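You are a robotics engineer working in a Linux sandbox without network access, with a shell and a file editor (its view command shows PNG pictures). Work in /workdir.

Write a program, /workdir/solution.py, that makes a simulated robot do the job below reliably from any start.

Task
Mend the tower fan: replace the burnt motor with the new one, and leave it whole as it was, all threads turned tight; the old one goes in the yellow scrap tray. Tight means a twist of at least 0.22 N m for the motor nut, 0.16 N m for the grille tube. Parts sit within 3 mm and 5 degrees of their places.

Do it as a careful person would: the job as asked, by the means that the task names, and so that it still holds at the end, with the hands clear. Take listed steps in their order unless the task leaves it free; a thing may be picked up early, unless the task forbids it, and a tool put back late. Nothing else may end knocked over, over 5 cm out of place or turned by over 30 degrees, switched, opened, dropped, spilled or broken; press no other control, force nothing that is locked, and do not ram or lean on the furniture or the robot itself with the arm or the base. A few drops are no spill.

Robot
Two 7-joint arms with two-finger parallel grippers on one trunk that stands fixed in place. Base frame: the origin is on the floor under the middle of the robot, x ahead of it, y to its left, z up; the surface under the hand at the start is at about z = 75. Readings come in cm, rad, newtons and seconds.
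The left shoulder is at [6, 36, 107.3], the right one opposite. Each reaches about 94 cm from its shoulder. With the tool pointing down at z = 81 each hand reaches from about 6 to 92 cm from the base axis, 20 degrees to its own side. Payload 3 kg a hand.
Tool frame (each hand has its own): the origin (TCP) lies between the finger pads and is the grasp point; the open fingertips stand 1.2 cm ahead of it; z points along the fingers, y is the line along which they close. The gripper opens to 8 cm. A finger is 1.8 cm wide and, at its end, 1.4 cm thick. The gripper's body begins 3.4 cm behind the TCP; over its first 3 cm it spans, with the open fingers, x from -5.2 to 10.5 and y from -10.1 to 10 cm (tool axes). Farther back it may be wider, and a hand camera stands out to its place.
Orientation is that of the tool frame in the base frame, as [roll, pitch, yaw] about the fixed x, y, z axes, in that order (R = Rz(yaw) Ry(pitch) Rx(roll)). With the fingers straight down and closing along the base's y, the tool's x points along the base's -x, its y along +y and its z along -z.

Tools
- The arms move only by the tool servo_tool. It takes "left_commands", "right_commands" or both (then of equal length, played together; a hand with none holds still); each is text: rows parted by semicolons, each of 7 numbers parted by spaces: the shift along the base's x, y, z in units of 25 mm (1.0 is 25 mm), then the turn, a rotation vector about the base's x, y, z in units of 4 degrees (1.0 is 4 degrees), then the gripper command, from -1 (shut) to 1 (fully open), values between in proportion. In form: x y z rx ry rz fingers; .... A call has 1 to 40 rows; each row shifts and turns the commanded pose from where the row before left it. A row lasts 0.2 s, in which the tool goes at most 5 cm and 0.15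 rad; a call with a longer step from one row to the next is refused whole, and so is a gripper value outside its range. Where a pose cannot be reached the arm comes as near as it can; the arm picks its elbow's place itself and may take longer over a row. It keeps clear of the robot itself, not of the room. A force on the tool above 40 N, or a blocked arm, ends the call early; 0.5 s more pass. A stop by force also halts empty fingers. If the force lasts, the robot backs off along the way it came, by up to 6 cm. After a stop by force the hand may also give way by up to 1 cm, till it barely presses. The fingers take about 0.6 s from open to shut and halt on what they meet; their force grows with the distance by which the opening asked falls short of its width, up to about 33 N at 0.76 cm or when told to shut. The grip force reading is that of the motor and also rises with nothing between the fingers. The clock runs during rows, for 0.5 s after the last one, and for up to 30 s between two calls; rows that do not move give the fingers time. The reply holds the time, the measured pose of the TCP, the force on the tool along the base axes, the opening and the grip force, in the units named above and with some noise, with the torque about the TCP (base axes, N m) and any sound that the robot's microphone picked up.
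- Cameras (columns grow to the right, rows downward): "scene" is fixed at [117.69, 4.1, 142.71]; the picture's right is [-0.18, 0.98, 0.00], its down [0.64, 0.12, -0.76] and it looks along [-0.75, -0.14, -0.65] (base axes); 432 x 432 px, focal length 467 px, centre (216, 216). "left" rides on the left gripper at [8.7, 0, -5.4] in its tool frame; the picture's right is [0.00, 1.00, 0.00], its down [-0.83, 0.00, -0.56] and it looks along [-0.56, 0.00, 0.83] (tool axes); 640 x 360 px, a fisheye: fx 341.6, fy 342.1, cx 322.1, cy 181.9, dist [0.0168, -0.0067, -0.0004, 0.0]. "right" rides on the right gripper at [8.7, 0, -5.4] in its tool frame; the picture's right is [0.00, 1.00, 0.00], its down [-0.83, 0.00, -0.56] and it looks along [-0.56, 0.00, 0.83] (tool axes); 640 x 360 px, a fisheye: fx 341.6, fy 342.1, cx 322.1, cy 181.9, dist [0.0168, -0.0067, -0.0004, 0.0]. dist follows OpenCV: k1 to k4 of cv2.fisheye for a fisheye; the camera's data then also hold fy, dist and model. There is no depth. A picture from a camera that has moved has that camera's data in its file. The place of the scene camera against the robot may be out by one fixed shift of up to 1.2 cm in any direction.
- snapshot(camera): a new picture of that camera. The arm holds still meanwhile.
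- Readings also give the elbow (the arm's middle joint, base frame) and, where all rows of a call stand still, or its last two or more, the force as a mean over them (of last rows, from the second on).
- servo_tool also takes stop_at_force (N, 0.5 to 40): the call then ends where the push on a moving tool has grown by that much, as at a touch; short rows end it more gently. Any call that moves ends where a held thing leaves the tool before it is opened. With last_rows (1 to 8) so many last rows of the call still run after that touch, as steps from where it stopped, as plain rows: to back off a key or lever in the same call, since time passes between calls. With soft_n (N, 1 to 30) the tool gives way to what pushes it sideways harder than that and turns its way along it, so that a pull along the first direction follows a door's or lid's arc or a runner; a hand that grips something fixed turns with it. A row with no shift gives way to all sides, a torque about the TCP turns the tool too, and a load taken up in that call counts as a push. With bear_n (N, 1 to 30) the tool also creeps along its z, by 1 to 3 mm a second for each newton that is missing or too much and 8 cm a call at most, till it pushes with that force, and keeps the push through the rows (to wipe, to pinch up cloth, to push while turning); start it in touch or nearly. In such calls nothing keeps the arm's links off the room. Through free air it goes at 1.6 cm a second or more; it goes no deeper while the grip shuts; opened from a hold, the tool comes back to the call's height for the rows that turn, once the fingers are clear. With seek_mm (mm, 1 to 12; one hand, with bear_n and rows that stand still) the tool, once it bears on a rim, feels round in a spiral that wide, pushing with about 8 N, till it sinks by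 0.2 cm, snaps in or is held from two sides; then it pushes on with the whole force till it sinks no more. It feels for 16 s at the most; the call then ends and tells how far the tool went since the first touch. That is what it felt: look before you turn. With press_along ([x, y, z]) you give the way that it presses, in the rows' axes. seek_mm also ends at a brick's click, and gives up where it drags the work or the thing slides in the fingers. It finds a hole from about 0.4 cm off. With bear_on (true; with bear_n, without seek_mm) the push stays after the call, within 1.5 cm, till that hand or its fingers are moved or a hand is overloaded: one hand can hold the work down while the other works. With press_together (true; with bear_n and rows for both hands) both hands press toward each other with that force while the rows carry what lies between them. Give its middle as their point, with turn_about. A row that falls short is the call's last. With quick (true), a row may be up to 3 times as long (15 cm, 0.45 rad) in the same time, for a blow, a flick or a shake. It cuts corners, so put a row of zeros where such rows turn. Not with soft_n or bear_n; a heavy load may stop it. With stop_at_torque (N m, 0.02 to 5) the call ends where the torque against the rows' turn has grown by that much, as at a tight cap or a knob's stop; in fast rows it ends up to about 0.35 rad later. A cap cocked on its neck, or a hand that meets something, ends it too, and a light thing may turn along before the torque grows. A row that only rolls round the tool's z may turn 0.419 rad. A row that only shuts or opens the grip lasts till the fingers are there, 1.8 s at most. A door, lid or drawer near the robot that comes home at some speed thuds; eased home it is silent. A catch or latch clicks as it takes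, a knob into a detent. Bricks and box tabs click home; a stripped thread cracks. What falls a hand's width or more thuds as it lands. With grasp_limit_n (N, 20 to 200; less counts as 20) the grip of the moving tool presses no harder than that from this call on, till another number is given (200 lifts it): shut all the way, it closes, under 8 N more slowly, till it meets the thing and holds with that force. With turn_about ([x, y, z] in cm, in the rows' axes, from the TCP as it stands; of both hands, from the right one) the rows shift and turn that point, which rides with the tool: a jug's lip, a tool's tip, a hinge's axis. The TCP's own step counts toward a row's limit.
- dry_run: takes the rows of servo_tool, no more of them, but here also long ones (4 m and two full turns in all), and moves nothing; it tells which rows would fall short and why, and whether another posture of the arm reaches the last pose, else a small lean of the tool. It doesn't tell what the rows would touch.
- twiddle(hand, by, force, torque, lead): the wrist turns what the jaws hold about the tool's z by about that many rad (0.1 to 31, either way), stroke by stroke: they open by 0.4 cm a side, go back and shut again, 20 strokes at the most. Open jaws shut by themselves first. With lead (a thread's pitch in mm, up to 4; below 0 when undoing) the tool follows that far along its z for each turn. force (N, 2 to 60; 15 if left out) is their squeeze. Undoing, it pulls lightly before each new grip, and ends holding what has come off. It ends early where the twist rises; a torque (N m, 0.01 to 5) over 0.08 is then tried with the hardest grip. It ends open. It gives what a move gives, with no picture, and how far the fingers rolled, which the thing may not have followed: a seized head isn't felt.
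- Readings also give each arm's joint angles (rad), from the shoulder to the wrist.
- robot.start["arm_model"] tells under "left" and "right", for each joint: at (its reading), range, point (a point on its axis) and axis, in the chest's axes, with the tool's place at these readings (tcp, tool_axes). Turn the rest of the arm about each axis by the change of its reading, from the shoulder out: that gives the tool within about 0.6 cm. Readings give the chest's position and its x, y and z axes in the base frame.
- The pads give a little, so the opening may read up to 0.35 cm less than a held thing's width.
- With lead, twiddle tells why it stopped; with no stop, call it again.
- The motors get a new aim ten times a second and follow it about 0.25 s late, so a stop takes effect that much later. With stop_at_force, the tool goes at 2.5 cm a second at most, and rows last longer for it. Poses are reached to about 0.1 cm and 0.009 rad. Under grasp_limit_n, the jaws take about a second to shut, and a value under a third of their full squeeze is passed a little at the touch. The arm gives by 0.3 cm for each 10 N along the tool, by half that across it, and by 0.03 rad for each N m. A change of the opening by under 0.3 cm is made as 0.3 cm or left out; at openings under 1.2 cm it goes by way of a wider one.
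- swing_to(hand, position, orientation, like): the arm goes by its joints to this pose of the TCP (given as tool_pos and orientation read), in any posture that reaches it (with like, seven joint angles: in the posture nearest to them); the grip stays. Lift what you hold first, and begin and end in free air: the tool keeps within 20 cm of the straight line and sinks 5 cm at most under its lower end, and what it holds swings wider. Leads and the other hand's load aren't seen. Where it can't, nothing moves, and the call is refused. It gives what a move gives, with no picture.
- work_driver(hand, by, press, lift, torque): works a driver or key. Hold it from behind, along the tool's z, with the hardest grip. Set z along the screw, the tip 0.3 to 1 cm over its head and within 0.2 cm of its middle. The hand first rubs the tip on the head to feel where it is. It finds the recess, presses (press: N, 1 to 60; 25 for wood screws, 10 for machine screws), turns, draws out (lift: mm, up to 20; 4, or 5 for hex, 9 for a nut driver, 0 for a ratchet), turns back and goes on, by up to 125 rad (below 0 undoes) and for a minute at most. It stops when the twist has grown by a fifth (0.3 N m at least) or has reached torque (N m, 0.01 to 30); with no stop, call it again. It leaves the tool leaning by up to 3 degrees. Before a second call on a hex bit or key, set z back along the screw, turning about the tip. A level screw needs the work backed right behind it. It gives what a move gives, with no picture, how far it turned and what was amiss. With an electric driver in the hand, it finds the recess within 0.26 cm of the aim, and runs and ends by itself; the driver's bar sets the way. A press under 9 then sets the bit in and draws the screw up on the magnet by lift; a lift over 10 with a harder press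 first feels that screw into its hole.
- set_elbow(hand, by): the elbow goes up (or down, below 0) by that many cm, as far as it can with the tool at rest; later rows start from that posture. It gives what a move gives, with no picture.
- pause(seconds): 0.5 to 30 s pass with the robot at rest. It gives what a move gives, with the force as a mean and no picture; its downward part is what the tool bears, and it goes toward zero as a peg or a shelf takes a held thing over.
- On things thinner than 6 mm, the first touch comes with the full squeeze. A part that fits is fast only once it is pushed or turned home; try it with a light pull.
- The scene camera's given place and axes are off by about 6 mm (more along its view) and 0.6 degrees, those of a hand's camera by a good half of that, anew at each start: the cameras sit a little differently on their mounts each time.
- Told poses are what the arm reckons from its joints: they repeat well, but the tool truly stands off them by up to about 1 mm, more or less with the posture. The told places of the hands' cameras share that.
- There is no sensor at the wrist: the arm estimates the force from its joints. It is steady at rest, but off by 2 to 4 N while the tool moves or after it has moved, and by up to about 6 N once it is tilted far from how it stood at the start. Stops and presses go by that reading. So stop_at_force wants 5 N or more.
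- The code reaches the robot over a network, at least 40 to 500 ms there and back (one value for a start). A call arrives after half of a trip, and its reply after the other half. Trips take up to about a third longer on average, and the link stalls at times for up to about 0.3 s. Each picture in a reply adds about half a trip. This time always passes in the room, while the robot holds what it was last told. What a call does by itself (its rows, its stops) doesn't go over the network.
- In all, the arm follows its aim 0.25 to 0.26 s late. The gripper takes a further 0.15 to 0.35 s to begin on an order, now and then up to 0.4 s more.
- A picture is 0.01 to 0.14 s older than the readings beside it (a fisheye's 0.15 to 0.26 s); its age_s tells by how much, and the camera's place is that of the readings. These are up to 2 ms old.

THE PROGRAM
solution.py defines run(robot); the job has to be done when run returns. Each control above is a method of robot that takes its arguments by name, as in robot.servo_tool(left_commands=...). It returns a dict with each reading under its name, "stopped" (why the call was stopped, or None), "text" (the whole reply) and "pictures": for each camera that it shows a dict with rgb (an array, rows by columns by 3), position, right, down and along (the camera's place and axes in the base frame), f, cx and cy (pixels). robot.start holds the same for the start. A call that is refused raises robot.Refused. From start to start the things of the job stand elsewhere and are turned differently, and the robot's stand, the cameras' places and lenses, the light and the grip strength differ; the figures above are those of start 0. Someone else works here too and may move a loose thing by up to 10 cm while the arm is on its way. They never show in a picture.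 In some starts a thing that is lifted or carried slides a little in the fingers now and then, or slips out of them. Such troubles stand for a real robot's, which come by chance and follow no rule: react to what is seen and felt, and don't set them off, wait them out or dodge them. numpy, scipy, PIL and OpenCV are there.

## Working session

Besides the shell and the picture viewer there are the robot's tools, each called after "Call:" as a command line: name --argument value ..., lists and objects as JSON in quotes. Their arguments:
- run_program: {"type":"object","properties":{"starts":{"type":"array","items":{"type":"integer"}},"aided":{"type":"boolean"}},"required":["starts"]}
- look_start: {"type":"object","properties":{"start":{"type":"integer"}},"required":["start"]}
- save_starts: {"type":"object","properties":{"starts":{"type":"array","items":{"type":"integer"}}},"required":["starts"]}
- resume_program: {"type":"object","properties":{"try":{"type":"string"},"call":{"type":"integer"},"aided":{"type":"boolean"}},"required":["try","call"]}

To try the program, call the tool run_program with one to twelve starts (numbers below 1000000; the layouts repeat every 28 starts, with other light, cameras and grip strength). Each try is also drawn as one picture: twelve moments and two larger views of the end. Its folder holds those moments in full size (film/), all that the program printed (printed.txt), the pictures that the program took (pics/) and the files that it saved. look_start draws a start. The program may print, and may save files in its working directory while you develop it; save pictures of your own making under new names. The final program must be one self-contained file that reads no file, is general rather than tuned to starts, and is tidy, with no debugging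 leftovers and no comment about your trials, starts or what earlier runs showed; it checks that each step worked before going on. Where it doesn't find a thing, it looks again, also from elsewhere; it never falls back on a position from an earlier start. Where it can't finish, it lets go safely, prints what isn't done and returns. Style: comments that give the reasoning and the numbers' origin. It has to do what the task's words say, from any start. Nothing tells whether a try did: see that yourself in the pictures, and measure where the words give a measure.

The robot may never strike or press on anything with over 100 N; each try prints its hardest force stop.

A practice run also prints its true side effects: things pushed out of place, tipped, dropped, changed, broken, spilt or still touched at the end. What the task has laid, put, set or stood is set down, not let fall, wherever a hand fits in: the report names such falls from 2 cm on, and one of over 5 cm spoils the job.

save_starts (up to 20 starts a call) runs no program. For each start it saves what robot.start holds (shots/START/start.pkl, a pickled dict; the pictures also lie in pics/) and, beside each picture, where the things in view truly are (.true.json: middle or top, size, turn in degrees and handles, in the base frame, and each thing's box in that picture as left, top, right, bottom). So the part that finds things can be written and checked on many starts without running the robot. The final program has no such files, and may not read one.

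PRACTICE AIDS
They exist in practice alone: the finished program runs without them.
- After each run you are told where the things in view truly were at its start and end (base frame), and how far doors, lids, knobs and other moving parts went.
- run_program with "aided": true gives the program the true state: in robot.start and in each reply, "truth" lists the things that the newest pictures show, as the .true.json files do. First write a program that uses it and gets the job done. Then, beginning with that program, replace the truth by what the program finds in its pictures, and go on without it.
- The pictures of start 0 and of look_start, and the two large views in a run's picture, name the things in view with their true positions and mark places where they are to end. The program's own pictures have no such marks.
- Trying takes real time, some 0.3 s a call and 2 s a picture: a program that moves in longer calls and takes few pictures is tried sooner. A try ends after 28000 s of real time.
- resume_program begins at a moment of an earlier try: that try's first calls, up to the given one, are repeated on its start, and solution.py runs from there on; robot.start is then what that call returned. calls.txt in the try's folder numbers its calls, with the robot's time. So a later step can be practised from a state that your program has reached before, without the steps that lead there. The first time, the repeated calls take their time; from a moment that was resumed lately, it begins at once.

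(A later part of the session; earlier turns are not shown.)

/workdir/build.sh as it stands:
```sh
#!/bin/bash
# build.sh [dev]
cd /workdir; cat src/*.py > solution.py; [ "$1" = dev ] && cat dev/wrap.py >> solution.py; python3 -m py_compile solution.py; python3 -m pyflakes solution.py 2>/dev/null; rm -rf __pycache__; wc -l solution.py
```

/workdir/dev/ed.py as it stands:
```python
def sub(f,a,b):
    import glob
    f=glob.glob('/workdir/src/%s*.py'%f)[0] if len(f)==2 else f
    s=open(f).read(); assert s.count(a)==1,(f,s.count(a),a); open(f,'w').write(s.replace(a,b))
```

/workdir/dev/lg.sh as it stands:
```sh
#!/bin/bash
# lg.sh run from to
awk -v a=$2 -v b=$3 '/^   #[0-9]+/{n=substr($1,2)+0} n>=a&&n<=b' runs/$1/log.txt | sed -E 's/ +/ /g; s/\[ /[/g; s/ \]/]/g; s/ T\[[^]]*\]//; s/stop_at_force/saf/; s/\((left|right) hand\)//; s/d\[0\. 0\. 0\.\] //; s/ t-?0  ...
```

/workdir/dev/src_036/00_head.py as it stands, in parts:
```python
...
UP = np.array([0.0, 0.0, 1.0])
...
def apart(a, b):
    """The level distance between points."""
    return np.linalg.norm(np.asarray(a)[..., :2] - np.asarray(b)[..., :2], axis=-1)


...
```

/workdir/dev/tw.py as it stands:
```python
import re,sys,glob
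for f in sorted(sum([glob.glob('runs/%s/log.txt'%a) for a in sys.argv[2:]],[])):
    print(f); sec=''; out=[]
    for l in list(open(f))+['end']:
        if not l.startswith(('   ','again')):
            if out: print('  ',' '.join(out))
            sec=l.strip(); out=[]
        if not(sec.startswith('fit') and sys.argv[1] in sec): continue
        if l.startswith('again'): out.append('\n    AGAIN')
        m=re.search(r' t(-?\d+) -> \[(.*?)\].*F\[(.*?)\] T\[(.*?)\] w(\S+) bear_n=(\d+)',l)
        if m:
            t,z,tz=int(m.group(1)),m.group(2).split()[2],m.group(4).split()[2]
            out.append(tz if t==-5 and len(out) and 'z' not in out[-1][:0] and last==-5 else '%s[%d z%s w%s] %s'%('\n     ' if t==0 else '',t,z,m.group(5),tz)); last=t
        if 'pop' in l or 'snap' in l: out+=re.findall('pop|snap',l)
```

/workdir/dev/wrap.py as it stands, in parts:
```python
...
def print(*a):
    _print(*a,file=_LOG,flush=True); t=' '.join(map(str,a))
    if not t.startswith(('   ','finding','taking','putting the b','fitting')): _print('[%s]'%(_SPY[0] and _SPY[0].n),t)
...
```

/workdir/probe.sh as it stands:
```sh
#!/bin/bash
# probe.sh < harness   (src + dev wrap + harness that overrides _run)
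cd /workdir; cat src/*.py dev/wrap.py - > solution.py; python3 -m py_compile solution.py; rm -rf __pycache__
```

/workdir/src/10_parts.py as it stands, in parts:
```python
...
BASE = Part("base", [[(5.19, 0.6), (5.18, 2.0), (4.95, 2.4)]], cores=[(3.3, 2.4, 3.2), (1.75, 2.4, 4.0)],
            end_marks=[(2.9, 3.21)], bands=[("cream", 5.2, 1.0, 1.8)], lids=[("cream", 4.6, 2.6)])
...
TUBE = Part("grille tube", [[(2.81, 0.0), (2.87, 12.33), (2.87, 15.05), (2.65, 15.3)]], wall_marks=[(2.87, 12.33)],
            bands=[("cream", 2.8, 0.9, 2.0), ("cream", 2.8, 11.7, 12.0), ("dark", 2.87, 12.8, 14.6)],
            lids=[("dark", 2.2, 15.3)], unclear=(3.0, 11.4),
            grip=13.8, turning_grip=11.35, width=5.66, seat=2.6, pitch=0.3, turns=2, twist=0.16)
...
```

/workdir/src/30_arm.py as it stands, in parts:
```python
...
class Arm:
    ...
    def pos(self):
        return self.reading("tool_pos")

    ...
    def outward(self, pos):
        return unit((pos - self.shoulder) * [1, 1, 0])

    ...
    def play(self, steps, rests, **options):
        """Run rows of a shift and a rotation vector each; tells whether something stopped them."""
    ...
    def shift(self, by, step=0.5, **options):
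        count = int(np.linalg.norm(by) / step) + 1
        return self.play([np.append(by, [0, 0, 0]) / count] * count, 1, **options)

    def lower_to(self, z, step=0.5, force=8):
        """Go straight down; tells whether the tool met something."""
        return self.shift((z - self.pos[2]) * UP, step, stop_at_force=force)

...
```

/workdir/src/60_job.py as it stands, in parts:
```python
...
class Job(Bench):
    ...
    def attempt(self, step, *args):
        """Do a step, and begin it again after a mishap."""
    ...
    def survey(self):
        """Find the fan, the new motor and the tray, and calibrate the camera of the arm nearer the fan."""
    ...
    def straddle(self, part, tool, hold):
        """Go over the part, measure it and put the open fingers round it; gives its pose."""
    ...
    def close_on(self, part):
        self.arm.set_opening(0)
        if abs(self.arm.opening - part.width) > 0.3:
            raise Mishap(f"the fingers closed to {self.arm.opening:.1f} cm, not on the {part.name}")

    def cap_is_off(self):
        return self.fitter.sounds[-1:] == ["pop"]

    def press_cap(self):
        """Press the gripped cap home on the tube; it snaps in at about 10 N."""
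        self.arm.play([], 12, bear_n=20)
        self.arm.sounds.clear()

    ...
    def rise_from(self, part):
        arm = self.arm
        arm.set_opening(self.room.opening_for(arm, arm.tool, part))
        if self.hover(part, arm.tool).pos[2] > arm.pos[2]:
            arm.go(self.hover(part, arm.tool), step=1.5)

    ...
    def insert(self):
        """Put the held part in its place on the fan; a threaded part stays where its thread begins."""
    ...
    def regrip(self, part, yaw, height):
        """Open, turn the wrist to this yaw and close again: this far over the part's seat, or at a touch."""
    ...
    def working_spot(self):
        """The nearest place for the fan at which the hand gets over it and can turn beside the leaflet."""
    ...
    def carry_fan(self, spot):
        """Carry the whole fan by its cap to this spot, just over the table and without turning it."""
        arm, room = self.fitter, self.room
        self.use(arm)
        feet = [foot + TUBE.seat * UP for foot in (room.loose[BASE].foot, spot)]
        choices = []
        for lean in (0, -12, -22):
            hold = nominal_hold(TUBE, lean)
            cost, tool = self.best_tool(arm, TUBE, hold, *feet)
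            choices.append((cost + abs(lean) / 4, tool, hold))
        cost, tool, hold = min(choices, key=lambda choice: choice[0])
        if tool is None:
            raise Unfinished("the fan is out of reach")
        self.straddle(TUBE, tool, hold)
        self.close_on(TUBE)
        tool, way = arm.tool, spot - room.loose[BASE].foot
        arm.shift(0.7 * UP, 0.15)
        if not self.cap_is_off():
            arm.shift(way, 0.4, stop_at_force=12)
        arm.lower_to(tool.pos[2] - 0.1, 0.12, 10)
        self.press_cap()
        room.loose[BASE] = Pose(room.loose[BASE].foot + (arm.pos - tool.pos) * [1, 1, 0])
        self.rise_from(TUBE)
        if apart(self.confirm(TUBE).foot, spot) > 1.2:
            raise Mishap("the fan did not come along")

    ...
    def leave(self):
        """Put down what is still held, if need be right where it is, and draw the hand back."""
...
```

View /workdir/runs/042_start9/film.png

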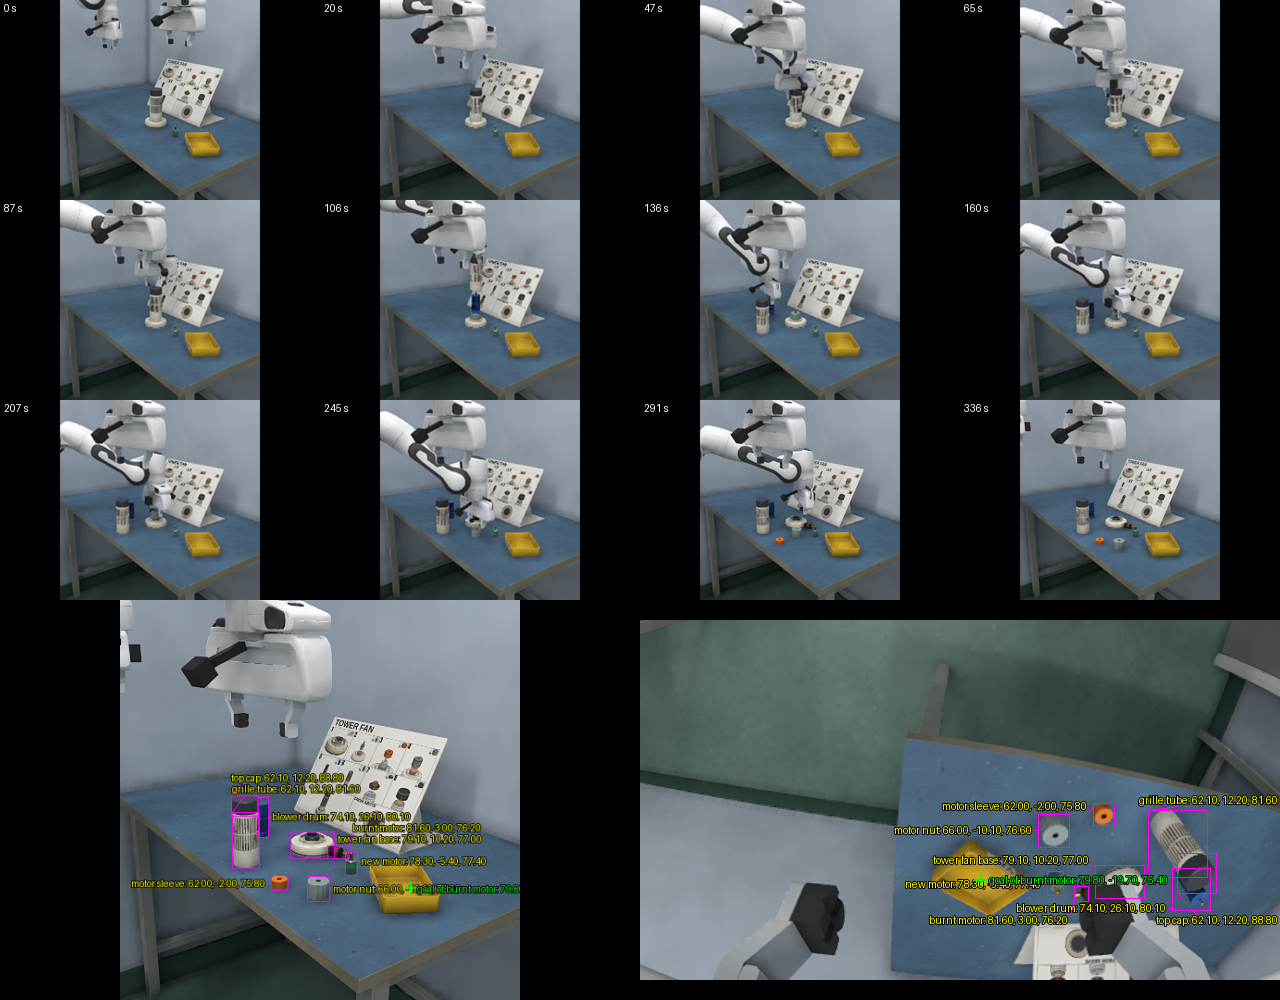

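```bash
cd /workdir && python3 - <<'E'
import glob,re
for f in sorted(glob.glob('runs/*/log.txt')):
    L=open(f).read().split('\n')
    on=False
    for i,l in enumerate(L):
        if re.match(r'(bringing|putting the fan)',l): on=True; print(f[5:-8],l)
        elif re.match(r'(taking|The fan|Not done)',l): on=False
        elif on and ('0.7]' in l and 'n6' in l or 'force=12' in l or 'heard' in l or l.startswith('again')):
            print('    ',re.sub(r' T\[.*?\]','',re.sub(' +',' ',l))[:150])
E
```

```text
028_start16 bringing the fan within reach
      #16 45s(7) r n6 d[0. 0. 0.7] t0 -> [77.95 -2.48 91.85] y24.9 l0.3 F[-0.9 2.9 -5.5] w5.63 
      #17 48s(8) r n7 d[-1.99 -0.97 0. ] t0 -> [75.97 -3.42 92.09] y24.9 l0.3 F[ 0.7 1.6 -6.3] w5.63 stop_at_force=12 
028_start16 putting the fan back in its place
      #394 837s(5) r n6 d[0. 0. 0.7] t0 -> [76.3 -3.28 91.87] y24.8 l0.1 F[ 0.4 0.9 -8.4] w5.68 
      #395 839s(6) r n6 d[1.69 0.82 0. ] t0 -> [77.96 -2.43 92.07] y24.8 l0.1 F[-1.7 0.4 -7.9] w5.68 stop_at_force=12 
042_start16 bringing the fan within reach
      #16 46s(5) r n6 d[0. 0. 0.7] t0 -> [77.94 -2.48 91.83] y25.3 l0.1 F[ 1.4 1.4 -5.3] w5.63 E[ 35 -23 116] 
      #17 49s(7) r n7 d[-1.99 -1.01 0. ] t0 -> [76.24 -3.37 92.84] y25.3 l-1.0 F[2. 3.7 6.7] w5.63 E[ 33 -23 121] stop_at_force=12 heard: pop
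     again: the fan did not come along
      #31 76s(5) r n6 d[0. 0. 0.7] t0 -> [77.66 -2.83 92.27] y24.8 l0.4 F[-0.9 1.8 -1.4] w5.68 E[ 34 -23 117] 
      #32 78s(5) r n6 d[-1.74 -0.78 0. ] t0 -> [76.1 -3.5 92.66] y24.8 l-0.4 F[3.7 4.2 6.3] w5.68 E[ 33 -23 121] stop_at_force=12 
      #34 85s(9) r n12 d[0. 0. 0.] t0 -> [76.15 -3.31 91.73] y24.8 l-0.4 F[ 3.5 5.5 19.4] w5.63 E[ 33 -23 120] bear_n=20 heard: snap
     again: the fan did not come along
      #46 106s(4) r n6 d[0. 0. 0.7] t0 -> [77.43 -2.66 91.99] y25.3 l0.0 F[ 0.8 3.6 -7. ] w5.63 E[ 34 -23 117] 
      #47 107s(5) r n6 d[-1.53 -0.82 0. ] t0 -> [75.86 -3.47 92.1 ] y25.3 l0.0 F[-0.6 3.4 -6.9] w5.63 E[ 33 -23 121] stop_at_force=12 
```

```bash
cd /workdir && python3 - <<'E'
import sys; sys.path.insert(0,'dev')
from ed import sub
sub('60','''        self.straddle(TUBE, tool, hold)
        self.close_on(TUBE)
        tool, way = arm.tool, spot - room.loose[BASE].foot
        arm.shift(0.7 * UP, 0.15)
        if not self.cap_is_off():
            arm.shift(way, 0.4, stop_at_force=12)
        arm.lower_to(tool.pos[2] - 0.1, 0.12, 10)
        self.press_cap()
''','''        self.straddle(TUBE, tool, hold)
        # The cap would pop off under the fan's weight, so the fingers go down as far as for turning.
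        arm.lower_to(arm.pos[2] - TUBE.grip + TUBE.turning_grip, 0.2, 6)
        self.close_on(TUBE)
        tool, way = arm.tool, spot - room.loose[BASE].foot
        arm.shift(1.2 * UP, 0.15)
        arm.shift(way, 0.4, stop_at_force=12)
        arm.lower_to(tool.pos[2], 0.12, 10)
''')
sub('60','Carry the whole fan by its cap to this spot','Carry the whole fan to this spot')
E
./probe.sh <<'E'
def _run(robot):
    job=Job(robot); job.survey(); home=job.room.loose[BASE].foot; spot=job.working_spot(); print('spot',spot)
    if spot is None: spot=home-3*job.fitter.outward(home)
    for goal in (spot,home,spot,home):
        print('carry',goal); job.attempt(job.carry_fan,goal)
    job.leave()
E
```

```text
(no output)
```

Call:
run_program --starts '[16,44,72,100,20,9]' --aided true

```text
start 16: the program ran to its end; ended at 143 s after 62 calls; force stops 0; side effects: none; picture: runs/043_start16/film.png
truly, at the start (base frame, cm): tower fan base middle [78.0, -2.5, 77.0], turned -122.0 degrees; new motor middle [77.2, 9.4, 77.4], turned 179.0 degrees; blower drum middle [78.0, -2.5, 86.5], turned -122.0 degrees; grille tube middle [78.0, -2.5, 84.2], turned -122.0 degrees; top cap middle [78.0, -2.5, 91.5], turned -122.0 degrees; yellow scrap tray top [71.9, -23.9, 75.4], turned -72.0 degrees; yellow scrap tray middle [71.9, -23.9, 76.7], turned -72.0 degrees
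truly, at the end (base frame, cm): tower fan base middle [78.1, -2.5, 77.0], turned -122.0 degrees; new motor middle [77.2, 9.4, 77.4], turned 179.0 degrees; blower drum middle [78.1, -2.5, 86.5], turned -122.0 degrees; grille tube middle [78.1, -2.5, 84.2], turned -122.0 degrees; top cap middle [78.1, -2.5, 91.5], turned -122.0 degrees; yellow scrap tray top [71.9, -23.9, 75.4], turned -72.0 degrees
[9] spot [75.93 -3.46 75.  ]
[9] carry [75.93 -3.46 75.  ]
[22] carry [77.93 -2.46 75.  ]
[35] carry [75.93 -3.46 75.  ]
[48] carry [77.93 -2.46 75.  ]
[62] REAL 222 s, cpu 7 s, calls 62, pics 12

start 44: the program ran to its end; ended at 136 s after 62 calls; force stops 0; side effects: none; picture: runs/043_start44/film.png
truly, at the start (base frame, cm): tower fan base middle [78.0, -2.5, 77.0], turned -122.0 degrees; new motor middle [77.2, 9.4, 77.4], turned 179.0 degrees; blower drum middle [78.0, -2.5, 86.5], turned -122.0 degrees; grille tube middle [78.0, -2.5, 84.2], turned -122.0 degrees; top cap middle [78.0, -2.5, 91.5], turned -122.0 degrees; yellow scrap tray top [71.9, -23.9, 75.4], turned -72.0 degrees
truly, at the end (base frame, cm): tower fan base middle [78.0, -2.5, 77.0], turned -122.0 degrees; new motor middle [77.2, 9.4, 77.4], turned 179.0 degrees; blower drum middle [78.0, -2.5, 86.5], turned -122.0 degrees; grille tube middle [78.0, -2.5, 84.2], turned -122.0 degrees; top cap middle [78.0, -2.5, 91.5], turned -123.0 degrees; yellow scrap tray top [71.9, -23.9, 75.4], turned -72.0 degrees
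[9] spot [76.09 -3.48 75.  ]
[9] carry [76.09 -3.48 75.  ]
[22] carry [78.09 -2.48 75.  ]
[35] carry [76.09 -3.48 75.  ]
[48] carry [78.09 -2.48 75.  ]
[62] REAL 237 s, cpu 7 s, calls 62, pics 12

start 72: the program ran to its end; ended at 133 s after 62 calls; force stops 0; side effects: none; picture: runs/043_start72/film.png
truly, at the start (base frame, cm): tower fan base middle [78.0, -2.5, 77.0], turned -122.0 degrees; new motor middle [77.2, 9.4, 77.4], turned 179.0 degrees; blower drum middle [78.0, -2.5, 86.5], turned -122.0 degrees; grille tube middle [78.0, -2.5, 84.2], turned -122.0 degrees; top cap middle [78.0, -2.5, 91.5], turned -122.0 degrees; yellow scrap tray top [71.9, -23.9, 75.4], turned -72.0 degrees; yellow scrap tray middle [71.9, -23.9, 76.7], turned -72.0 degrees
truly, at the end (base frame, cm): tower fan base middle [77.9, -2.4, 77.0], turned -122.0 degrees; new motor middle [77.2, 9.4, 77.4], turned 179.0 degrees; blower drum middle [77.9, -2.4, 86.5], turned -122.0 degrees; grille tube middle [77.9, -2.4, 84.2], turned -122.0 degrees; top cap middle [77.9, -2.3, 91.5], turned -122.0 degrees; yellow scrap tray top [71.9, -23.9, 75.4], turned -72.0 degrees
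[9] spot [75.99 -3.45 75.  ]
[9] carry [75.99 -3.45 75.  ]
[22] carry [77.99 -2.45 75.  ]
[35] carry [75.99 -3.45 75.  ]
[48] carry [77.99 -2.45 75.  ]
[62] REAL 228 s, cpu 7 s, calls 62, pics 12

start 100: the program ran to its end; ended at 131 s after 62 calls; force stops 0; side effects: none; picture: runs/043_start100/film.png
truly, at the start (base frame, cm): tower fan base middle [78.0, -2.5, 77.0], turned -122.0 degrees; new motor middle [77.2, 9.5, 77.4], turned 179.0 degrees; blower drum middle [78.0, -2.5, 86.5], turned -122.0 degrees; grille tube middle [78.0, -2.5, 84.2], turned -122.0 degrees; top cap middle [78.0, -2.5, 91.5], turned -122.0 degrees; yellow scrap tray top [71.9, -23.8, 75.4], turned -72.0 degrees; yellow scrap tray middle [71.9, -23.8, 76.7], turned -72.0 degrees
truly, at the end (base frame, cm): tower fan base middle [78.0, -2.4, 77.0], turned -122.0 degrees; new motor middle [77.2, 9.5, 77.4], turned 179.0 degrees; blower drum middle [78.0, -2.4, 86.5], turned -122.0 degrees; grille tube middle [78.0, -2.4, 84.2], turned -122.0 degrees; top cap middle [78.0, -2.4, 91.5], turned -122.0 degrees; yellow scrap tray top [71.9, -23.8, 75.4], turned -72.0 degrees
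[9] spot [75.96 -3.43 75.  ]
[9] carry [75.96 -3.43 75.  ]
[22] carry [77.96 -2.43 75.  ]
[35] carry [75.96 -3.43 75.  ]
[48] carry [77.96 -2.43 75.  ]
[62] REAL 218 s, cpu 7 s, calls 62, pics 12

start 20: the program ran to its end; ended at 127 s after 62 calls; force stops 0; side effects: none; picture: runs/043_start20/film.png
truly, at the start (base frame, cm): tower fan base middle [82.5, 29.3, 77.0], turned -5.0 degrees; new motor middle [75.5, 14.1, 77.4], turned -64.0 degrees; blower drum middle [82.5, 29.3, 86.5], turned -5.0 degrees; grille tube middle [82.5, 29.3, 84.2], turned -5.0 degrees; top cap middle [82.5, 29.3, 91.5], turned -5.0 degrees; yellow scrap tray top [81.6, -4.1, 75.4], turned -101.0 degrees; yellow scrap tray middle [81.6, -4.1, 76.7], turned -101.0 degrees
truly, at the end (base frame, cm): tower fan base middle [82.7, 29.3, 77.0], turned -6.0 degrees; new motor middle [75.5, 14.1, 77.4], turned -64.0 degrees; blower drum middle [82.7, 29.3, 86.5], turned -6.0 degrees; grille tube middle [82.7, 29.3, 84.2], turned -6.0 degrees; top cap middle [82.7, 29.3, 91.5], turned -6.0 degrees; yellow scrap tray top [81.6, -4.1, 75.4], turned -101.0 degrees
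[9] spot None
[9] carry [79.69 29.55 75.  ]
[22] carry [82.68 29.29 75.  ]
[35] carry [79.69 29.55 75.  ]
[48] carry [82.68 29.29 75.  ]
[62] REAL 196 s, cpu 7 s, calls 62, pics 12

start 9: the program ran to its end; ended at 132 s after 62 calls; force stops 0; side effects: none; picture: runs/043_start9/film.png
truly, at the start (base frame, cm): tower fan base middle [79.2, 10.6, 77.0], turned -96.0 degrees; new motor middle [78.3, -5.4, 77.4], turned -17.0 degrees; blower drum middle [79.2, 10.6, 86.5], turned -96.0 degrees; grille tube middle [79.2, 10.6, 84.2], turned -96.0 degrees; top cap middle [79.2, 10.6, 91.5], turned -96.0 degrees; yellow scrap tray top [79.8, -19.7, 75.4], turned -121.0 degrees; yellow scrap tray middle [79.8, -19.7, 76.7], turned -121.0 degrees
truly, at the end (base frame, cm): tower fan base middle [79.1, 10.5, 77.0], turned -96.0 degrees; new motor middle [78.3, -5.4, 77.4], turned -17.0 degrees; blower drum middle [79.1, 10.5, 86.5], turned -96.0 degrees; grille tube middle [79.1, 10.5, 84.2], turned -96.0 degrees; top cap middle [79.1, 10.5, 91.5], turned -96.0 degrees; yellow scrap tray top [79.8, -19.7, 75.4], turned -121.0 degrees
[9] spot None
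[9] carry [76.35 11.56 75.  ]
[22] carry [79.19 10.58 75.  ]
[35] carry [76.35 11.56 75.  ]
[48] carry [79.19 10.58 75.  ]
[62] REAL 216 s, cpu 7 s, calls 62, pics 12
```

```bash
cd /workdir && grep -c heard runs/043*/log.txt; dev/lg.sh 043_start44 13 22 170; dev/lg.sh 043_start9 13 22 170; python3 dev/tw.py tube '041*' | cut -c1-200;  python3 dev/tw.py nut '041*' | cut -c1-200
```

```text
runs/043_start100/log.txt:2
runs/043_start16/log.txt:2
runs/043_start20/log.txt:2
runs/043_start44/log.txt:4
runs/043_start72/log.txt:4
runs/043_start9/log.txt:10
 #13 38s(1) r n3 d[-0.04 0.01 0.] -> [77.92 -2.48 96.] y25.0 l0.1 F[1.1 0.1 -1.3] w7.50 E[34 -23 117] 
 #14 41s(2) r n11 d[0.11 0.01 -4.57] -> [77.96 -2.52 91.4] y25.0 l0.1 F[-0.6 0.7 -1.2] w7.50 E[35 -23 116] saf=8 
 #15 44s(3) r n14 d[0. 0. -2.45] -> [78.09 -2.5 89.56] y25.0 l-0.2 F[0. 1.1 -1.1] w7.50 E[34 -22 115] saf=6 stopped in row 13 : FORCE
 #16 46s(5) r n1 -> [78.06 -2.49 89.58] y25.0 l0.0 F[-1.7 -0.1 -2.1] w5.59 E[35 -22 115] 
 #17 49s(8) r n10 d[0. 0. 1.2] -> [78.07 -2.52 90.71] y24.9 l0.0 F[-0.2 1.6 -8.7] w5.58 E[35 -22 116] 
 #18 51s(6) r n7 d[-1.97 -1.01 0.] -> [76.06 -3.51 90.71] y24.9 l0.1 F[-0.1 1.9 -7.5] w5.58 E[33 -23 120] saf=12 heard: pop
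 #19 54s(10) r n11 d[0. 0. -1.13] -> [76.06 -3.54 89.58] y24.9 l0.1 F[0.1 -0.3 -7.5] w5.58 E[33 -23 120] saf=10 heard: snap
 #20 56s(3) r n1 -> [76.07 -3.54 89.61] y24.9 l0.0 F[-0.4 -0.2 -2.1] w7.48 E[33 -23 120] 
 #21 58s(2) r n8 d[0. 0. 6.39] -> [76.04 -3.53 96.01] y24.9 l0.1 F[-0.7 0.3 -2.4] w7.48 E[32 -23 121] 
 #22 look 
 sight base [76.09 -3.49 75.] e0.96 c0.97 err[0.09 0.01 0.] tilt0 yaw-122.0
 sight grille tube [76.06 -3.48 77.64] e0.99 c0.93 err[0.06 0.02 0.04] tilt0 yaw-122.0
carry [78.09 -2.48 75.]
 #13 36s(1) l n3 d[-0.02 -0.15 0.06] -> [79.23 10.54 96.08] y-19.2 l0.0 F[0.7 0.2 -1.3] w7.51 E[34 27 121] 
 #14 39s(2) l n11 d[-0.03 -0.01 -4.65] -> [79.22 10.54 91.32] y-19.2 l0.0 F[0.8 -0.1 0.9] w7.51 E[35 27 120] saf=8 
 #15 43s(3) l n14 d[0. 0. -2.45] -> [79.26 10.53 89.49] y-19.2 l0.0 F[-0.3 0. -0.1] w7.51 E[35 27 119] saf=6 stopped in row 13 : FORCE
 #16 44s(5) l n1 -> [79.24 10.59 89.52] y-19.2 l-0.1 F[1.7 1.9 0.8] w5.59 E[35 27 119] heard: pop
 #17 47s(9) l n10 d[0. 0. 1.2] -> [79.22 10.54 90.63] y-19.2 l-0.1 F[1. -0.7 -8.1] w5.59 E[35 27 120] heard: snap
 #18 50s(8) l n9 d[-2.81 0.99 0.] -> [76.47 11.46 90.61] y-19.2 l-0.1 F[1.4 -0.5 -7.1] w5.59 E[33 28 123] saf=12 
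 #19 52s(9) l n11 d[0. 0. -1.09] -> [76.47 11.5 89.53] y-19.2 l-0.1 F[1.4 -1.1 -4.9] w5.59 E[34 28 123] saf=10 
 #20 54s(2) l n1 -> [76.42 11.5 89.59] y-19.2 l-0.1 F[0.9 -0.7 0.3] w7.47 E[34 28 123] 
 #21 56s(1) l n8 d[0. 0. 6.41] -> [76.41 11.51 95.95] y-19.2 l-0.1 F[1.3 0.8 -1.2] w7.47 E[32 28 125] 
 #22 look 
 sight base [76.33 11.39 75.] e0.96 c0.94 err[-0.07 -0.01 0.] tilt0 yaw-96.0
 sight grille tube [76.37 11.36 77.61] e0.96 c0.92 err[-0.03 -0.04 0.01] tilt0 yaw-96.0
carry [79.19 10.58 75.]
runs/041_start112/log.txt
runs/041_start113/log.txt
   pop snap
runs/041_start114/log.txt
runs/041_start115/log.txt
runs/041_start116/log.txt
   pop snap
runs/041_start117/log.txt
runs/041_start118/log.txt
runs/041_start119/log.txt
runs/041_start120/log.txt
   pop snap
runs/041_start121/log.txt
   pop snap
runs/041_start122/log.txt
runs/041_start123/log.txt
   pop snap pop snap
runs/041_start112/log.txt
runs/041_start113/log.txt
runs/041_start114/log.txt
runs/041_start115/log.txt
runs/041_start116/log.txt
runs/041_start117/log.txt
runs/041_start118/log.txt
runs/041_start119/log.txt
runs/041_start120/log.txt
runs/041_start121/log.txt
runs/041_start122/log.txt
runs/041_start123/log.txt
```

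```bash
cd /workdir && cat dev/tw.py; grep -h "heard" runs/041_start123/log.txt | cut -c1-220; tail -5 runs/041_start123/printed.txt; ls runs/041_start123 | head -5
```

```text
import re,sys,glob
for f in sorted(sum([glob.glob('runs/%s/log.txt'%a) for a in sys.argv[2:]],[])):
    print(f); sec=''; out=[]
    for l in list(open(f))+['end']:
        if not l.startswith(('   ','again')):
            if out: print('  ',' '.join(out))
            sec=l.strip(); out=[]
        if not(sec.startswith('fit') and sys.argv[1] in sec): continue
        if l.startswith('again'): out.append('\n    AGAIN')
        m=re.search(r' t(-?\d+) -> \[(.*?)\].*F\[(.*?)\] T\[(.*?)\] w(\S+) bear_n=(\d+)',l)
        if m:
            t,z,tz=int(m.group(1)),m.group(2).split()[2],m.group(4).split()[2]
            out.append(tz if t==-5 and len(out) and 'z' not in out[-1][:0] and last==-5 else '%s[%d z%s w%s] %s'%('\n     ' if t==0 else '',t,z,m.group(5),tz)); last=t
        if 'pop' in l or 'snap' in l: out+=re.findall('pop|snap',l)
   #18 38s(6) l n1 d[0. 0. 0.] t0 -> [72.9   6.55 89.57] y-146.9 l0.2 F[ 3.6  1.9 -0.6] T[-0.23  0.11 -0.16] w5.63 E[ 35  32 122] heard: pop
   #20 44s(28) l n19 d[0. 0. 0.] t218 -> [72.89  6.24 89.68] y71.0 l-0.1 F[-4.9 -0.8 17.8] T[ 0.16 -0.04 -0.23] w5.63 E[ 31  24 124] bear_n=18 heard: snap
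   #24 52s(6) l n1 d[0. 0. 0.] t0 -> [72.92  6.47 89.73] y-147.0 l0.2 F[ 4.1 -1.1  1.2] T[-0.32  0.08 -0.01] w5.63 E[ 34  32 123] heard: pop
   #25 56s(19) l n13 d[0. 0. 0.] t218 -> [72.95  6.38 89.89] y71.0 l0.0 F[ 1.   1.5 10.8] T[-0.23  0.2  -0.21] w5.63 E[ 31  24 124] bear_n=10 heard: snap
   #295 537s(5) l n1 d[0. 0. 0.] t0 -> [72.98  6.83 90.14] y71.5 l0.2 F[0.8 0.  1. ] T[ 0.    0.03 -0.22] w5.60 E[ 31  24 125] heard: pop
   #298 546s(7) l n1 d[0. 0. 0.] t0 -> [72.83  6.69 89.92] y176.5 l0.3 F[1.8 0.3 0.3] T[-0.09  0.03 -0.15] w7.50 E[ 35  32 123] heard: snap
   #301 553s(4) l n1 d[0. 0. 0.] t0 -> [72.97  6.84 89.92] y71.2 l0.1 F[ 0.9  1.1 -0.1] T[-0.08  0.04 -0.1 ] w5.66 E[ 31  23 125] heard: pop
   #303 560s(20) l n25 d[0. 0. 0.] t-255 -> [72.87  6.7  89.69] y176.3 l0.0 F[-7.8  0.7 14.2] T[ 0.22  0.4  -0.2 ] w5.63 E[ 35  32 123] bear_n=14 heard: snap
[319] The fan is mended.
[320] REAL 1064 s, cpu 16 s, calls 320, pics 59
calls.txt
film
film.png
log.txt
pics
```

```bash
cd /workdir && sed -i 's/ w(\\S+) bear_n/ w(\\S+) (?:E\\[.*?\\] )?bear_n/' dev/tw.py && python3 dev/tw.py tube '041*' | cut -c1-170;  python3 dev/tw.py nut '041*' | cut -c1-170
```

```text
runs/041_start112/log.txt
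   
     [0 z90.16 w5.64] 0.05 [-255 z89.93 w5.64] 0.01 
     [0 z89.95 w5.68] 0.13 [-255 z89.73 w5.64] 0.13 
     [0 z89.76 w5.61] -0.02 [-210 z89.54 w5.58] 0.23 [-5 z89.53 w5.58] 0.47 0.72 
     [0 z91.23 w5.64] 0.19
runs/041_start113/log.txt
   pop 
     [0 z90.05 w5.66] 0.18 snap [-255 z89.84 w5.64] 0.07 
     [0 z89.85 w5.64] 0.17 [-255 z89.61 w5.62] -0.03 
     [0 z89.64 w5.59] 0.03 [-210 z89.46 w5.59] 0.37 [-5 z89.45 w5.57] 0.58 0.56 
     [0 z91.42 w5.64] 0.04
runs/041_start114/log.txt
   
     [0 z90.11 w5.63] 0.13 [-255 z89.88 w5.63] 0.13 
     [0 z89.94 w5.60] 0.06 [-255 z89.69 w5.56] 0.02 
     [0 z89.69 w5.63] -0.01 [-210 z89.51 w5.60] 0.31 [-5 z89.5 w5.60] 0.58 0.72 
     [0 z91.35 w5.67] -0.06
runs/041_start115/log.txt
   
     [0 z90.09 w5.62] -0.02 [-255 z89.83 w5.62] -0.14 
     [0 z89.89 w5.69] 0.09 [-255 z89.63 w5.65] 0.04 
     [0 z89.64 w5.65] 0.04 [-210 z89.44 w5.62] 0.41 [-5 z89.44 w5.62] 0.6 0.68 
     [0 z91.37 w5.69] -0.08
runs/041_start116/log.txt
   
     [0 z90.18 w5.64] 0.1 [-255 z89.96 w5.64] 0.03 pop 
     [0 z89.96 w5.58] 0.03 [-255 z89.74 w5.55] 0.01 snap 
     [0 z89.77 w5.70] -0.03 [-210 z89.58 w5.64] 0.3 [-5 z89.57 w5.64] 0.64 0.73 
     [0 z91.38 w5.70] -0.1
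runs/041_start117/log.txt
   
     [0 z90.14 w5.67] 0.35 [-255 z89.91 w5.66] 0.2 
     [0 z89.89 w5.66] 0.22 [-255 z89.68 w5.64] 0.17 
     [0 z89.7 w5.59] 0.28 [-210 z89.52 w5.57] 0.45 [-5 z89.51 w5.57] 0.69 0.63 
     [0 z91.4 w5.63] 0.26
runs/041_start118/log.txt
   
     [0 z90.13 w5.64] 0.13 [-255 z89.88 w5.64] 0.14 
     [0 z89.92 w5.59] 0.1 [-255 z89.68 w5.56] 0. 
     [0 z89.68 w5.64] 0.03 [-210 z89.5 w5.64] 0.31 [-5 z89.49 w5.64] 0.44 0.5 
     [0 z91.34 w5.72] -0.08
runs/041_start119/log.txt
runs/041_start120/log.txt
   
     [0 z90. w5.62] -0.12 [-255 z89.84 w5.62] -0.01 pop 
     [0 z89.81 w5.58] -0.04 [-255 z89.62 w5.58] -0.09 snap 
     [0 z89.59 w5.65] 0. [-210 z89.45 w5.65] 0.14 [-5 z89.44 w5.65] 0.74 0.66 
     [0 z91.33 w5.70] -0.03
runs/041_start121/log.txt
   
     [0 z90.1 w5.66] 0.06 [-255 z89.88 w5.66] 0.01 
     [0 z89.92 w5.63] 0.02 [-255 z89.69 w5.59] 0.07 
     [0 z89.7 w5.59] -0.05 pop [-210 z89.5 w5.59] 0.27 snap [-5 z89.5 w5.59] 0.36 0.65 
     [0 z91.4 w5.63] 0.01
runs/041_start122/log.txt
   
     [0 z90.12 w5.62] 0.06 [-255 z89.87 w5.62] 0. 
     [0 z89.9 w5.66] 0.24 [-255 z89.67 w5.66] -0.01 
     [0 z89.68 w5.62] 0.11 [-210 z89.49 w5.58] 0.26 [-5 z89.49 w5.58] 0.91 0.47 
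     [0 z91.26 w5.66] 0.05
runs/041_start123/log.txt
   pop 
     [0 z90.14 w5.60] -0.22 [-255 z89.92 w5.60] -0.23 snap pop 
     [0 z89.91 w5.63] -0.1 [-255 z89.69 w5.63] -0.2 snap 
     [0 z89.7 w5.60] -0.08 [-210 z89.53 w5.57] 0.07 [-5 z89.52 w5.57] 0.4 0.46 
     [0 z91.39 w5.66] -0.02
runs/041_start112/log.txt
   
     [0 z81.14 w4.45] 0.09 [-229 z81.02 w4.45] -0.01 
     [0 z81.08 w4.42] 0.05 [-229 z80.92 w4.42] 0.02 
     [0 z80.86 w4.45] 0.21 [-229 z80.71 w4.45] 0.12 
     [0 z80.71 w4.45] 0.17 [-229 z80.55 w4.42] 0.12 
     [0 z80.64 w4.42] 0.19 [-184 z80.47 w4.42] 0.34 [-5 z80.39 w4.42] 0.57 0.42 0.41
runs/041_start113/log.txt
   
     [0 z81.09 w4.42] 0.05 [-229 z80.95 w4.39] 0.01 
     [0 z80.96 w4.42] 0.05 [-229 z80.82 w4.42] 0.12 
     [0 z80.72 w4.44] 0.08 [-229 z80.57 w4.44] 0.1 
     [0 z80.73 w4.32] 0.05 [-229 z80.6 w4.32] 0.15 
     [0 z80.63 w4.44] 0.06 [-184 z80.54 w4.44] 0.32 [-5 z80.32 w4.44] 0.22 0.37 0.1 0.13 0.52 0.49 0.54
runs/041_start114/log.txt
   
     [0 z81.07 w4.44] 0.02 [-229 z80.94 w4.44] 0.06 
     [0 z80.94 w4.41] -0.01 [-229 z80.78 w4.41] 0.06 
     [0 z80.82 w4.41] 0.16 [-229 z80.72 w4.41] 0. 
     [0 z80.76 w4.41] 0.12 [-229 z80.63 w4.41] 0.13 
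     [0 z80.67 w4.41] -0.01 [-184 z80.56 w4.41] 0.31 [-5 z80.56 w4.41] 0.4 0.53
runs/041_start115/log.txt
   
     [0 z81.09 w4.43] 0. [-229 z80.96 w4.43] 0. 
     [0 z80.96 w4.43] -0.01 [-229 z80.82 w4.43] -0.03 
     [0 z80.87 w4.39] 0.02 [-229 z80.72 w4.39] -0.07 
     [0 z80.74 w4.43] 0.02 [-229 z80.57 w4.43] 0.03 
     [0 z80.61 w4.43] -0.03 [-184 z80.48 w4.43] 0.19 [-5 z80.44 w4.43] 0.49 0.49
runs/041_start116/log.txt
   
     [0 z81.1 w4.37] 0.08 [-229 z81.01 w4.34] 0.03 
     [0 z81. w4.43] 0.1 [-229 z80.88 w4.43] 0.05 
     [0 z80.8 w4.34] -0.01 [-229 z80.67 w4.34] 0.06 
     [0 z80.78 w4.37] 0.12 [-229 z80.61 w4.37] 0.23 
     [0 z80.64 w4.40] 0.18 [-184 z80.53 w4.40] -0.04 [-5 z80.52 w4.40] 0.11 0.16 0.16 0.24 0.3 0.37 0.59 0.55
runs/041_start117/log.txt
   
     [0 z80.99 w4.40] 0.15 [-229 z80.88 w4.40] 0.2 
     [0 z81.06 w4.38] 0.21 [-229 z80.9 w4.37] 0.31 
     [0 z80.91 w4.47] 0.24 [-229 z80.76 w4.47] 0.08 
     [0 z80.79 w4.35] 0.24 [-229 z80.66 w4.35] 0.19 
     [0 z80.57 w4.42] 0.29 [-184 z80.44 w4.42] 0.43 [-5 z80.36 w4.45] 0.46 0.79
runs/041_start118/log.txt
   
     [0 z81.08 w4.39] 0.24 [-229 z80.93 w4.39] -0.09 
     [0 z81.05 w4.42] 0.22 [-229 z80.85 w4.42] 0.27 
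     [0 z80.86 w4.42] 0.06 [-229 z80.71 w4.42] 0.02 
     [0 z80.72 w4.42] 0.03 [-229 z80.56 w4.42] -0.06 
     [0 z80.67 w4.42] -0.03 [-184 z80.37 w4.37] 0.17 [-5 z80.31 w4.32] 0.19 0.5 0.44 0.73
runs/041_start119/log.txt
runs/041_start120/log.txt
   
     [0 z81.13 w4.40] 0.04 [-229 z81.03 w4.40] 0.07 
     [0 z81.03 w4.38] -0.07 [-229 z80.93 w4.38] 0.1 
     [0 z80.9 w4.45] -0.02 [-229 z80.81 w4.45] 0.02 
     [0 z80.79 w4.35] 0.2 [-229 z80.71 w4.35] -0.06 
     [0 z80.68 w4.40] 0.06 [-184 z80.59 w4.42] 0.45 [-5 z80.48 w4.42] 0.44 0.3
runs/041_start121/log.txt
   
     [0 z81.08 w4.32] 0.05 [-229 z80.97 w4.32] 0.08 
     [0 z81.05 w4.44] 0.14 [-229 z80.9 w4.44] 0.08 
     [0 z80.84 w4.44] 0.11 [-229 z80.69 w4.44] 0.11 
     [0 z80.76 w4.37] 0.04 [-229 z80.6 w4.30] 0.03 
     [0 z80.53 w4.44] -0.05 [-184 z80.43 w4.44] 0.52 [-5 z80.36 w4.44] 0.56 0.22
runs/041_start122/log.txt
   
     [0 z81.03 w4.45] 0.03 [-229 z80.89 w4.45] -0.01 
     [0 z80.98 w4.37] -0.15 [-229 z80.84 w4.37] -0.04 
     [0 z80.85 w4.45] -0.02 [-229 z80.72 w4.45] 0.07 
     [0 z80.75 w4.41] 0. [-229 z80.58 w4.41] -0.03 
     [0 z80.64 w4.37] 0.12 [-184 z80.5 w4.37] 0.65 [-5 z80.51 w4.37] 0.5 0.5
runs/041_start123/log.txt
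   
     [0 z81.04 w4.40] -0.08 [-229 z80.92 w4.40] 0.13 
     [0 z80.94 w4.42] -0.1 [-229 z80.86 w4.40] -0.19 
     [0 z80.85 w4.42] -0.12 [-229 z80.73 w4.42] -0.07 
     [0 z80.65 w4.42] 0. [-229 z80.54 w4.42] -0.07 
     [0 z80.61 w4.40] -0.22 [-184 z80.48 w4.31] 0.05 [-5 z80.47 w4.31] 0.28 0.46
```

```bash
cd /workdir; ls v pics | head -40
```

```text
pics:

v:
a.png
ov.txt
ov0.png
ov1.png
ov2.png
t
```

```bash
cd /workdir && python3 - <<'E'
import sys; sys.path.insert(0,'dev')
from ed import sub
sub('60','''        self.arm.play([], 12, bear_n=20)
''','''        self.arm.play([], 12, bear_n=20, press_along=[0, 0, -1])
''')
sub('60','''        self.rise_from(TUBE)
        if apart(''','''        self.regrip(TUBE, arm.tool.yaw, TUBE.grip)
        self.press_cap()
        self.rise_from(TUBE)
        if apart(''')
E
./build.sh dev
```

```text
1919 solution.py
```

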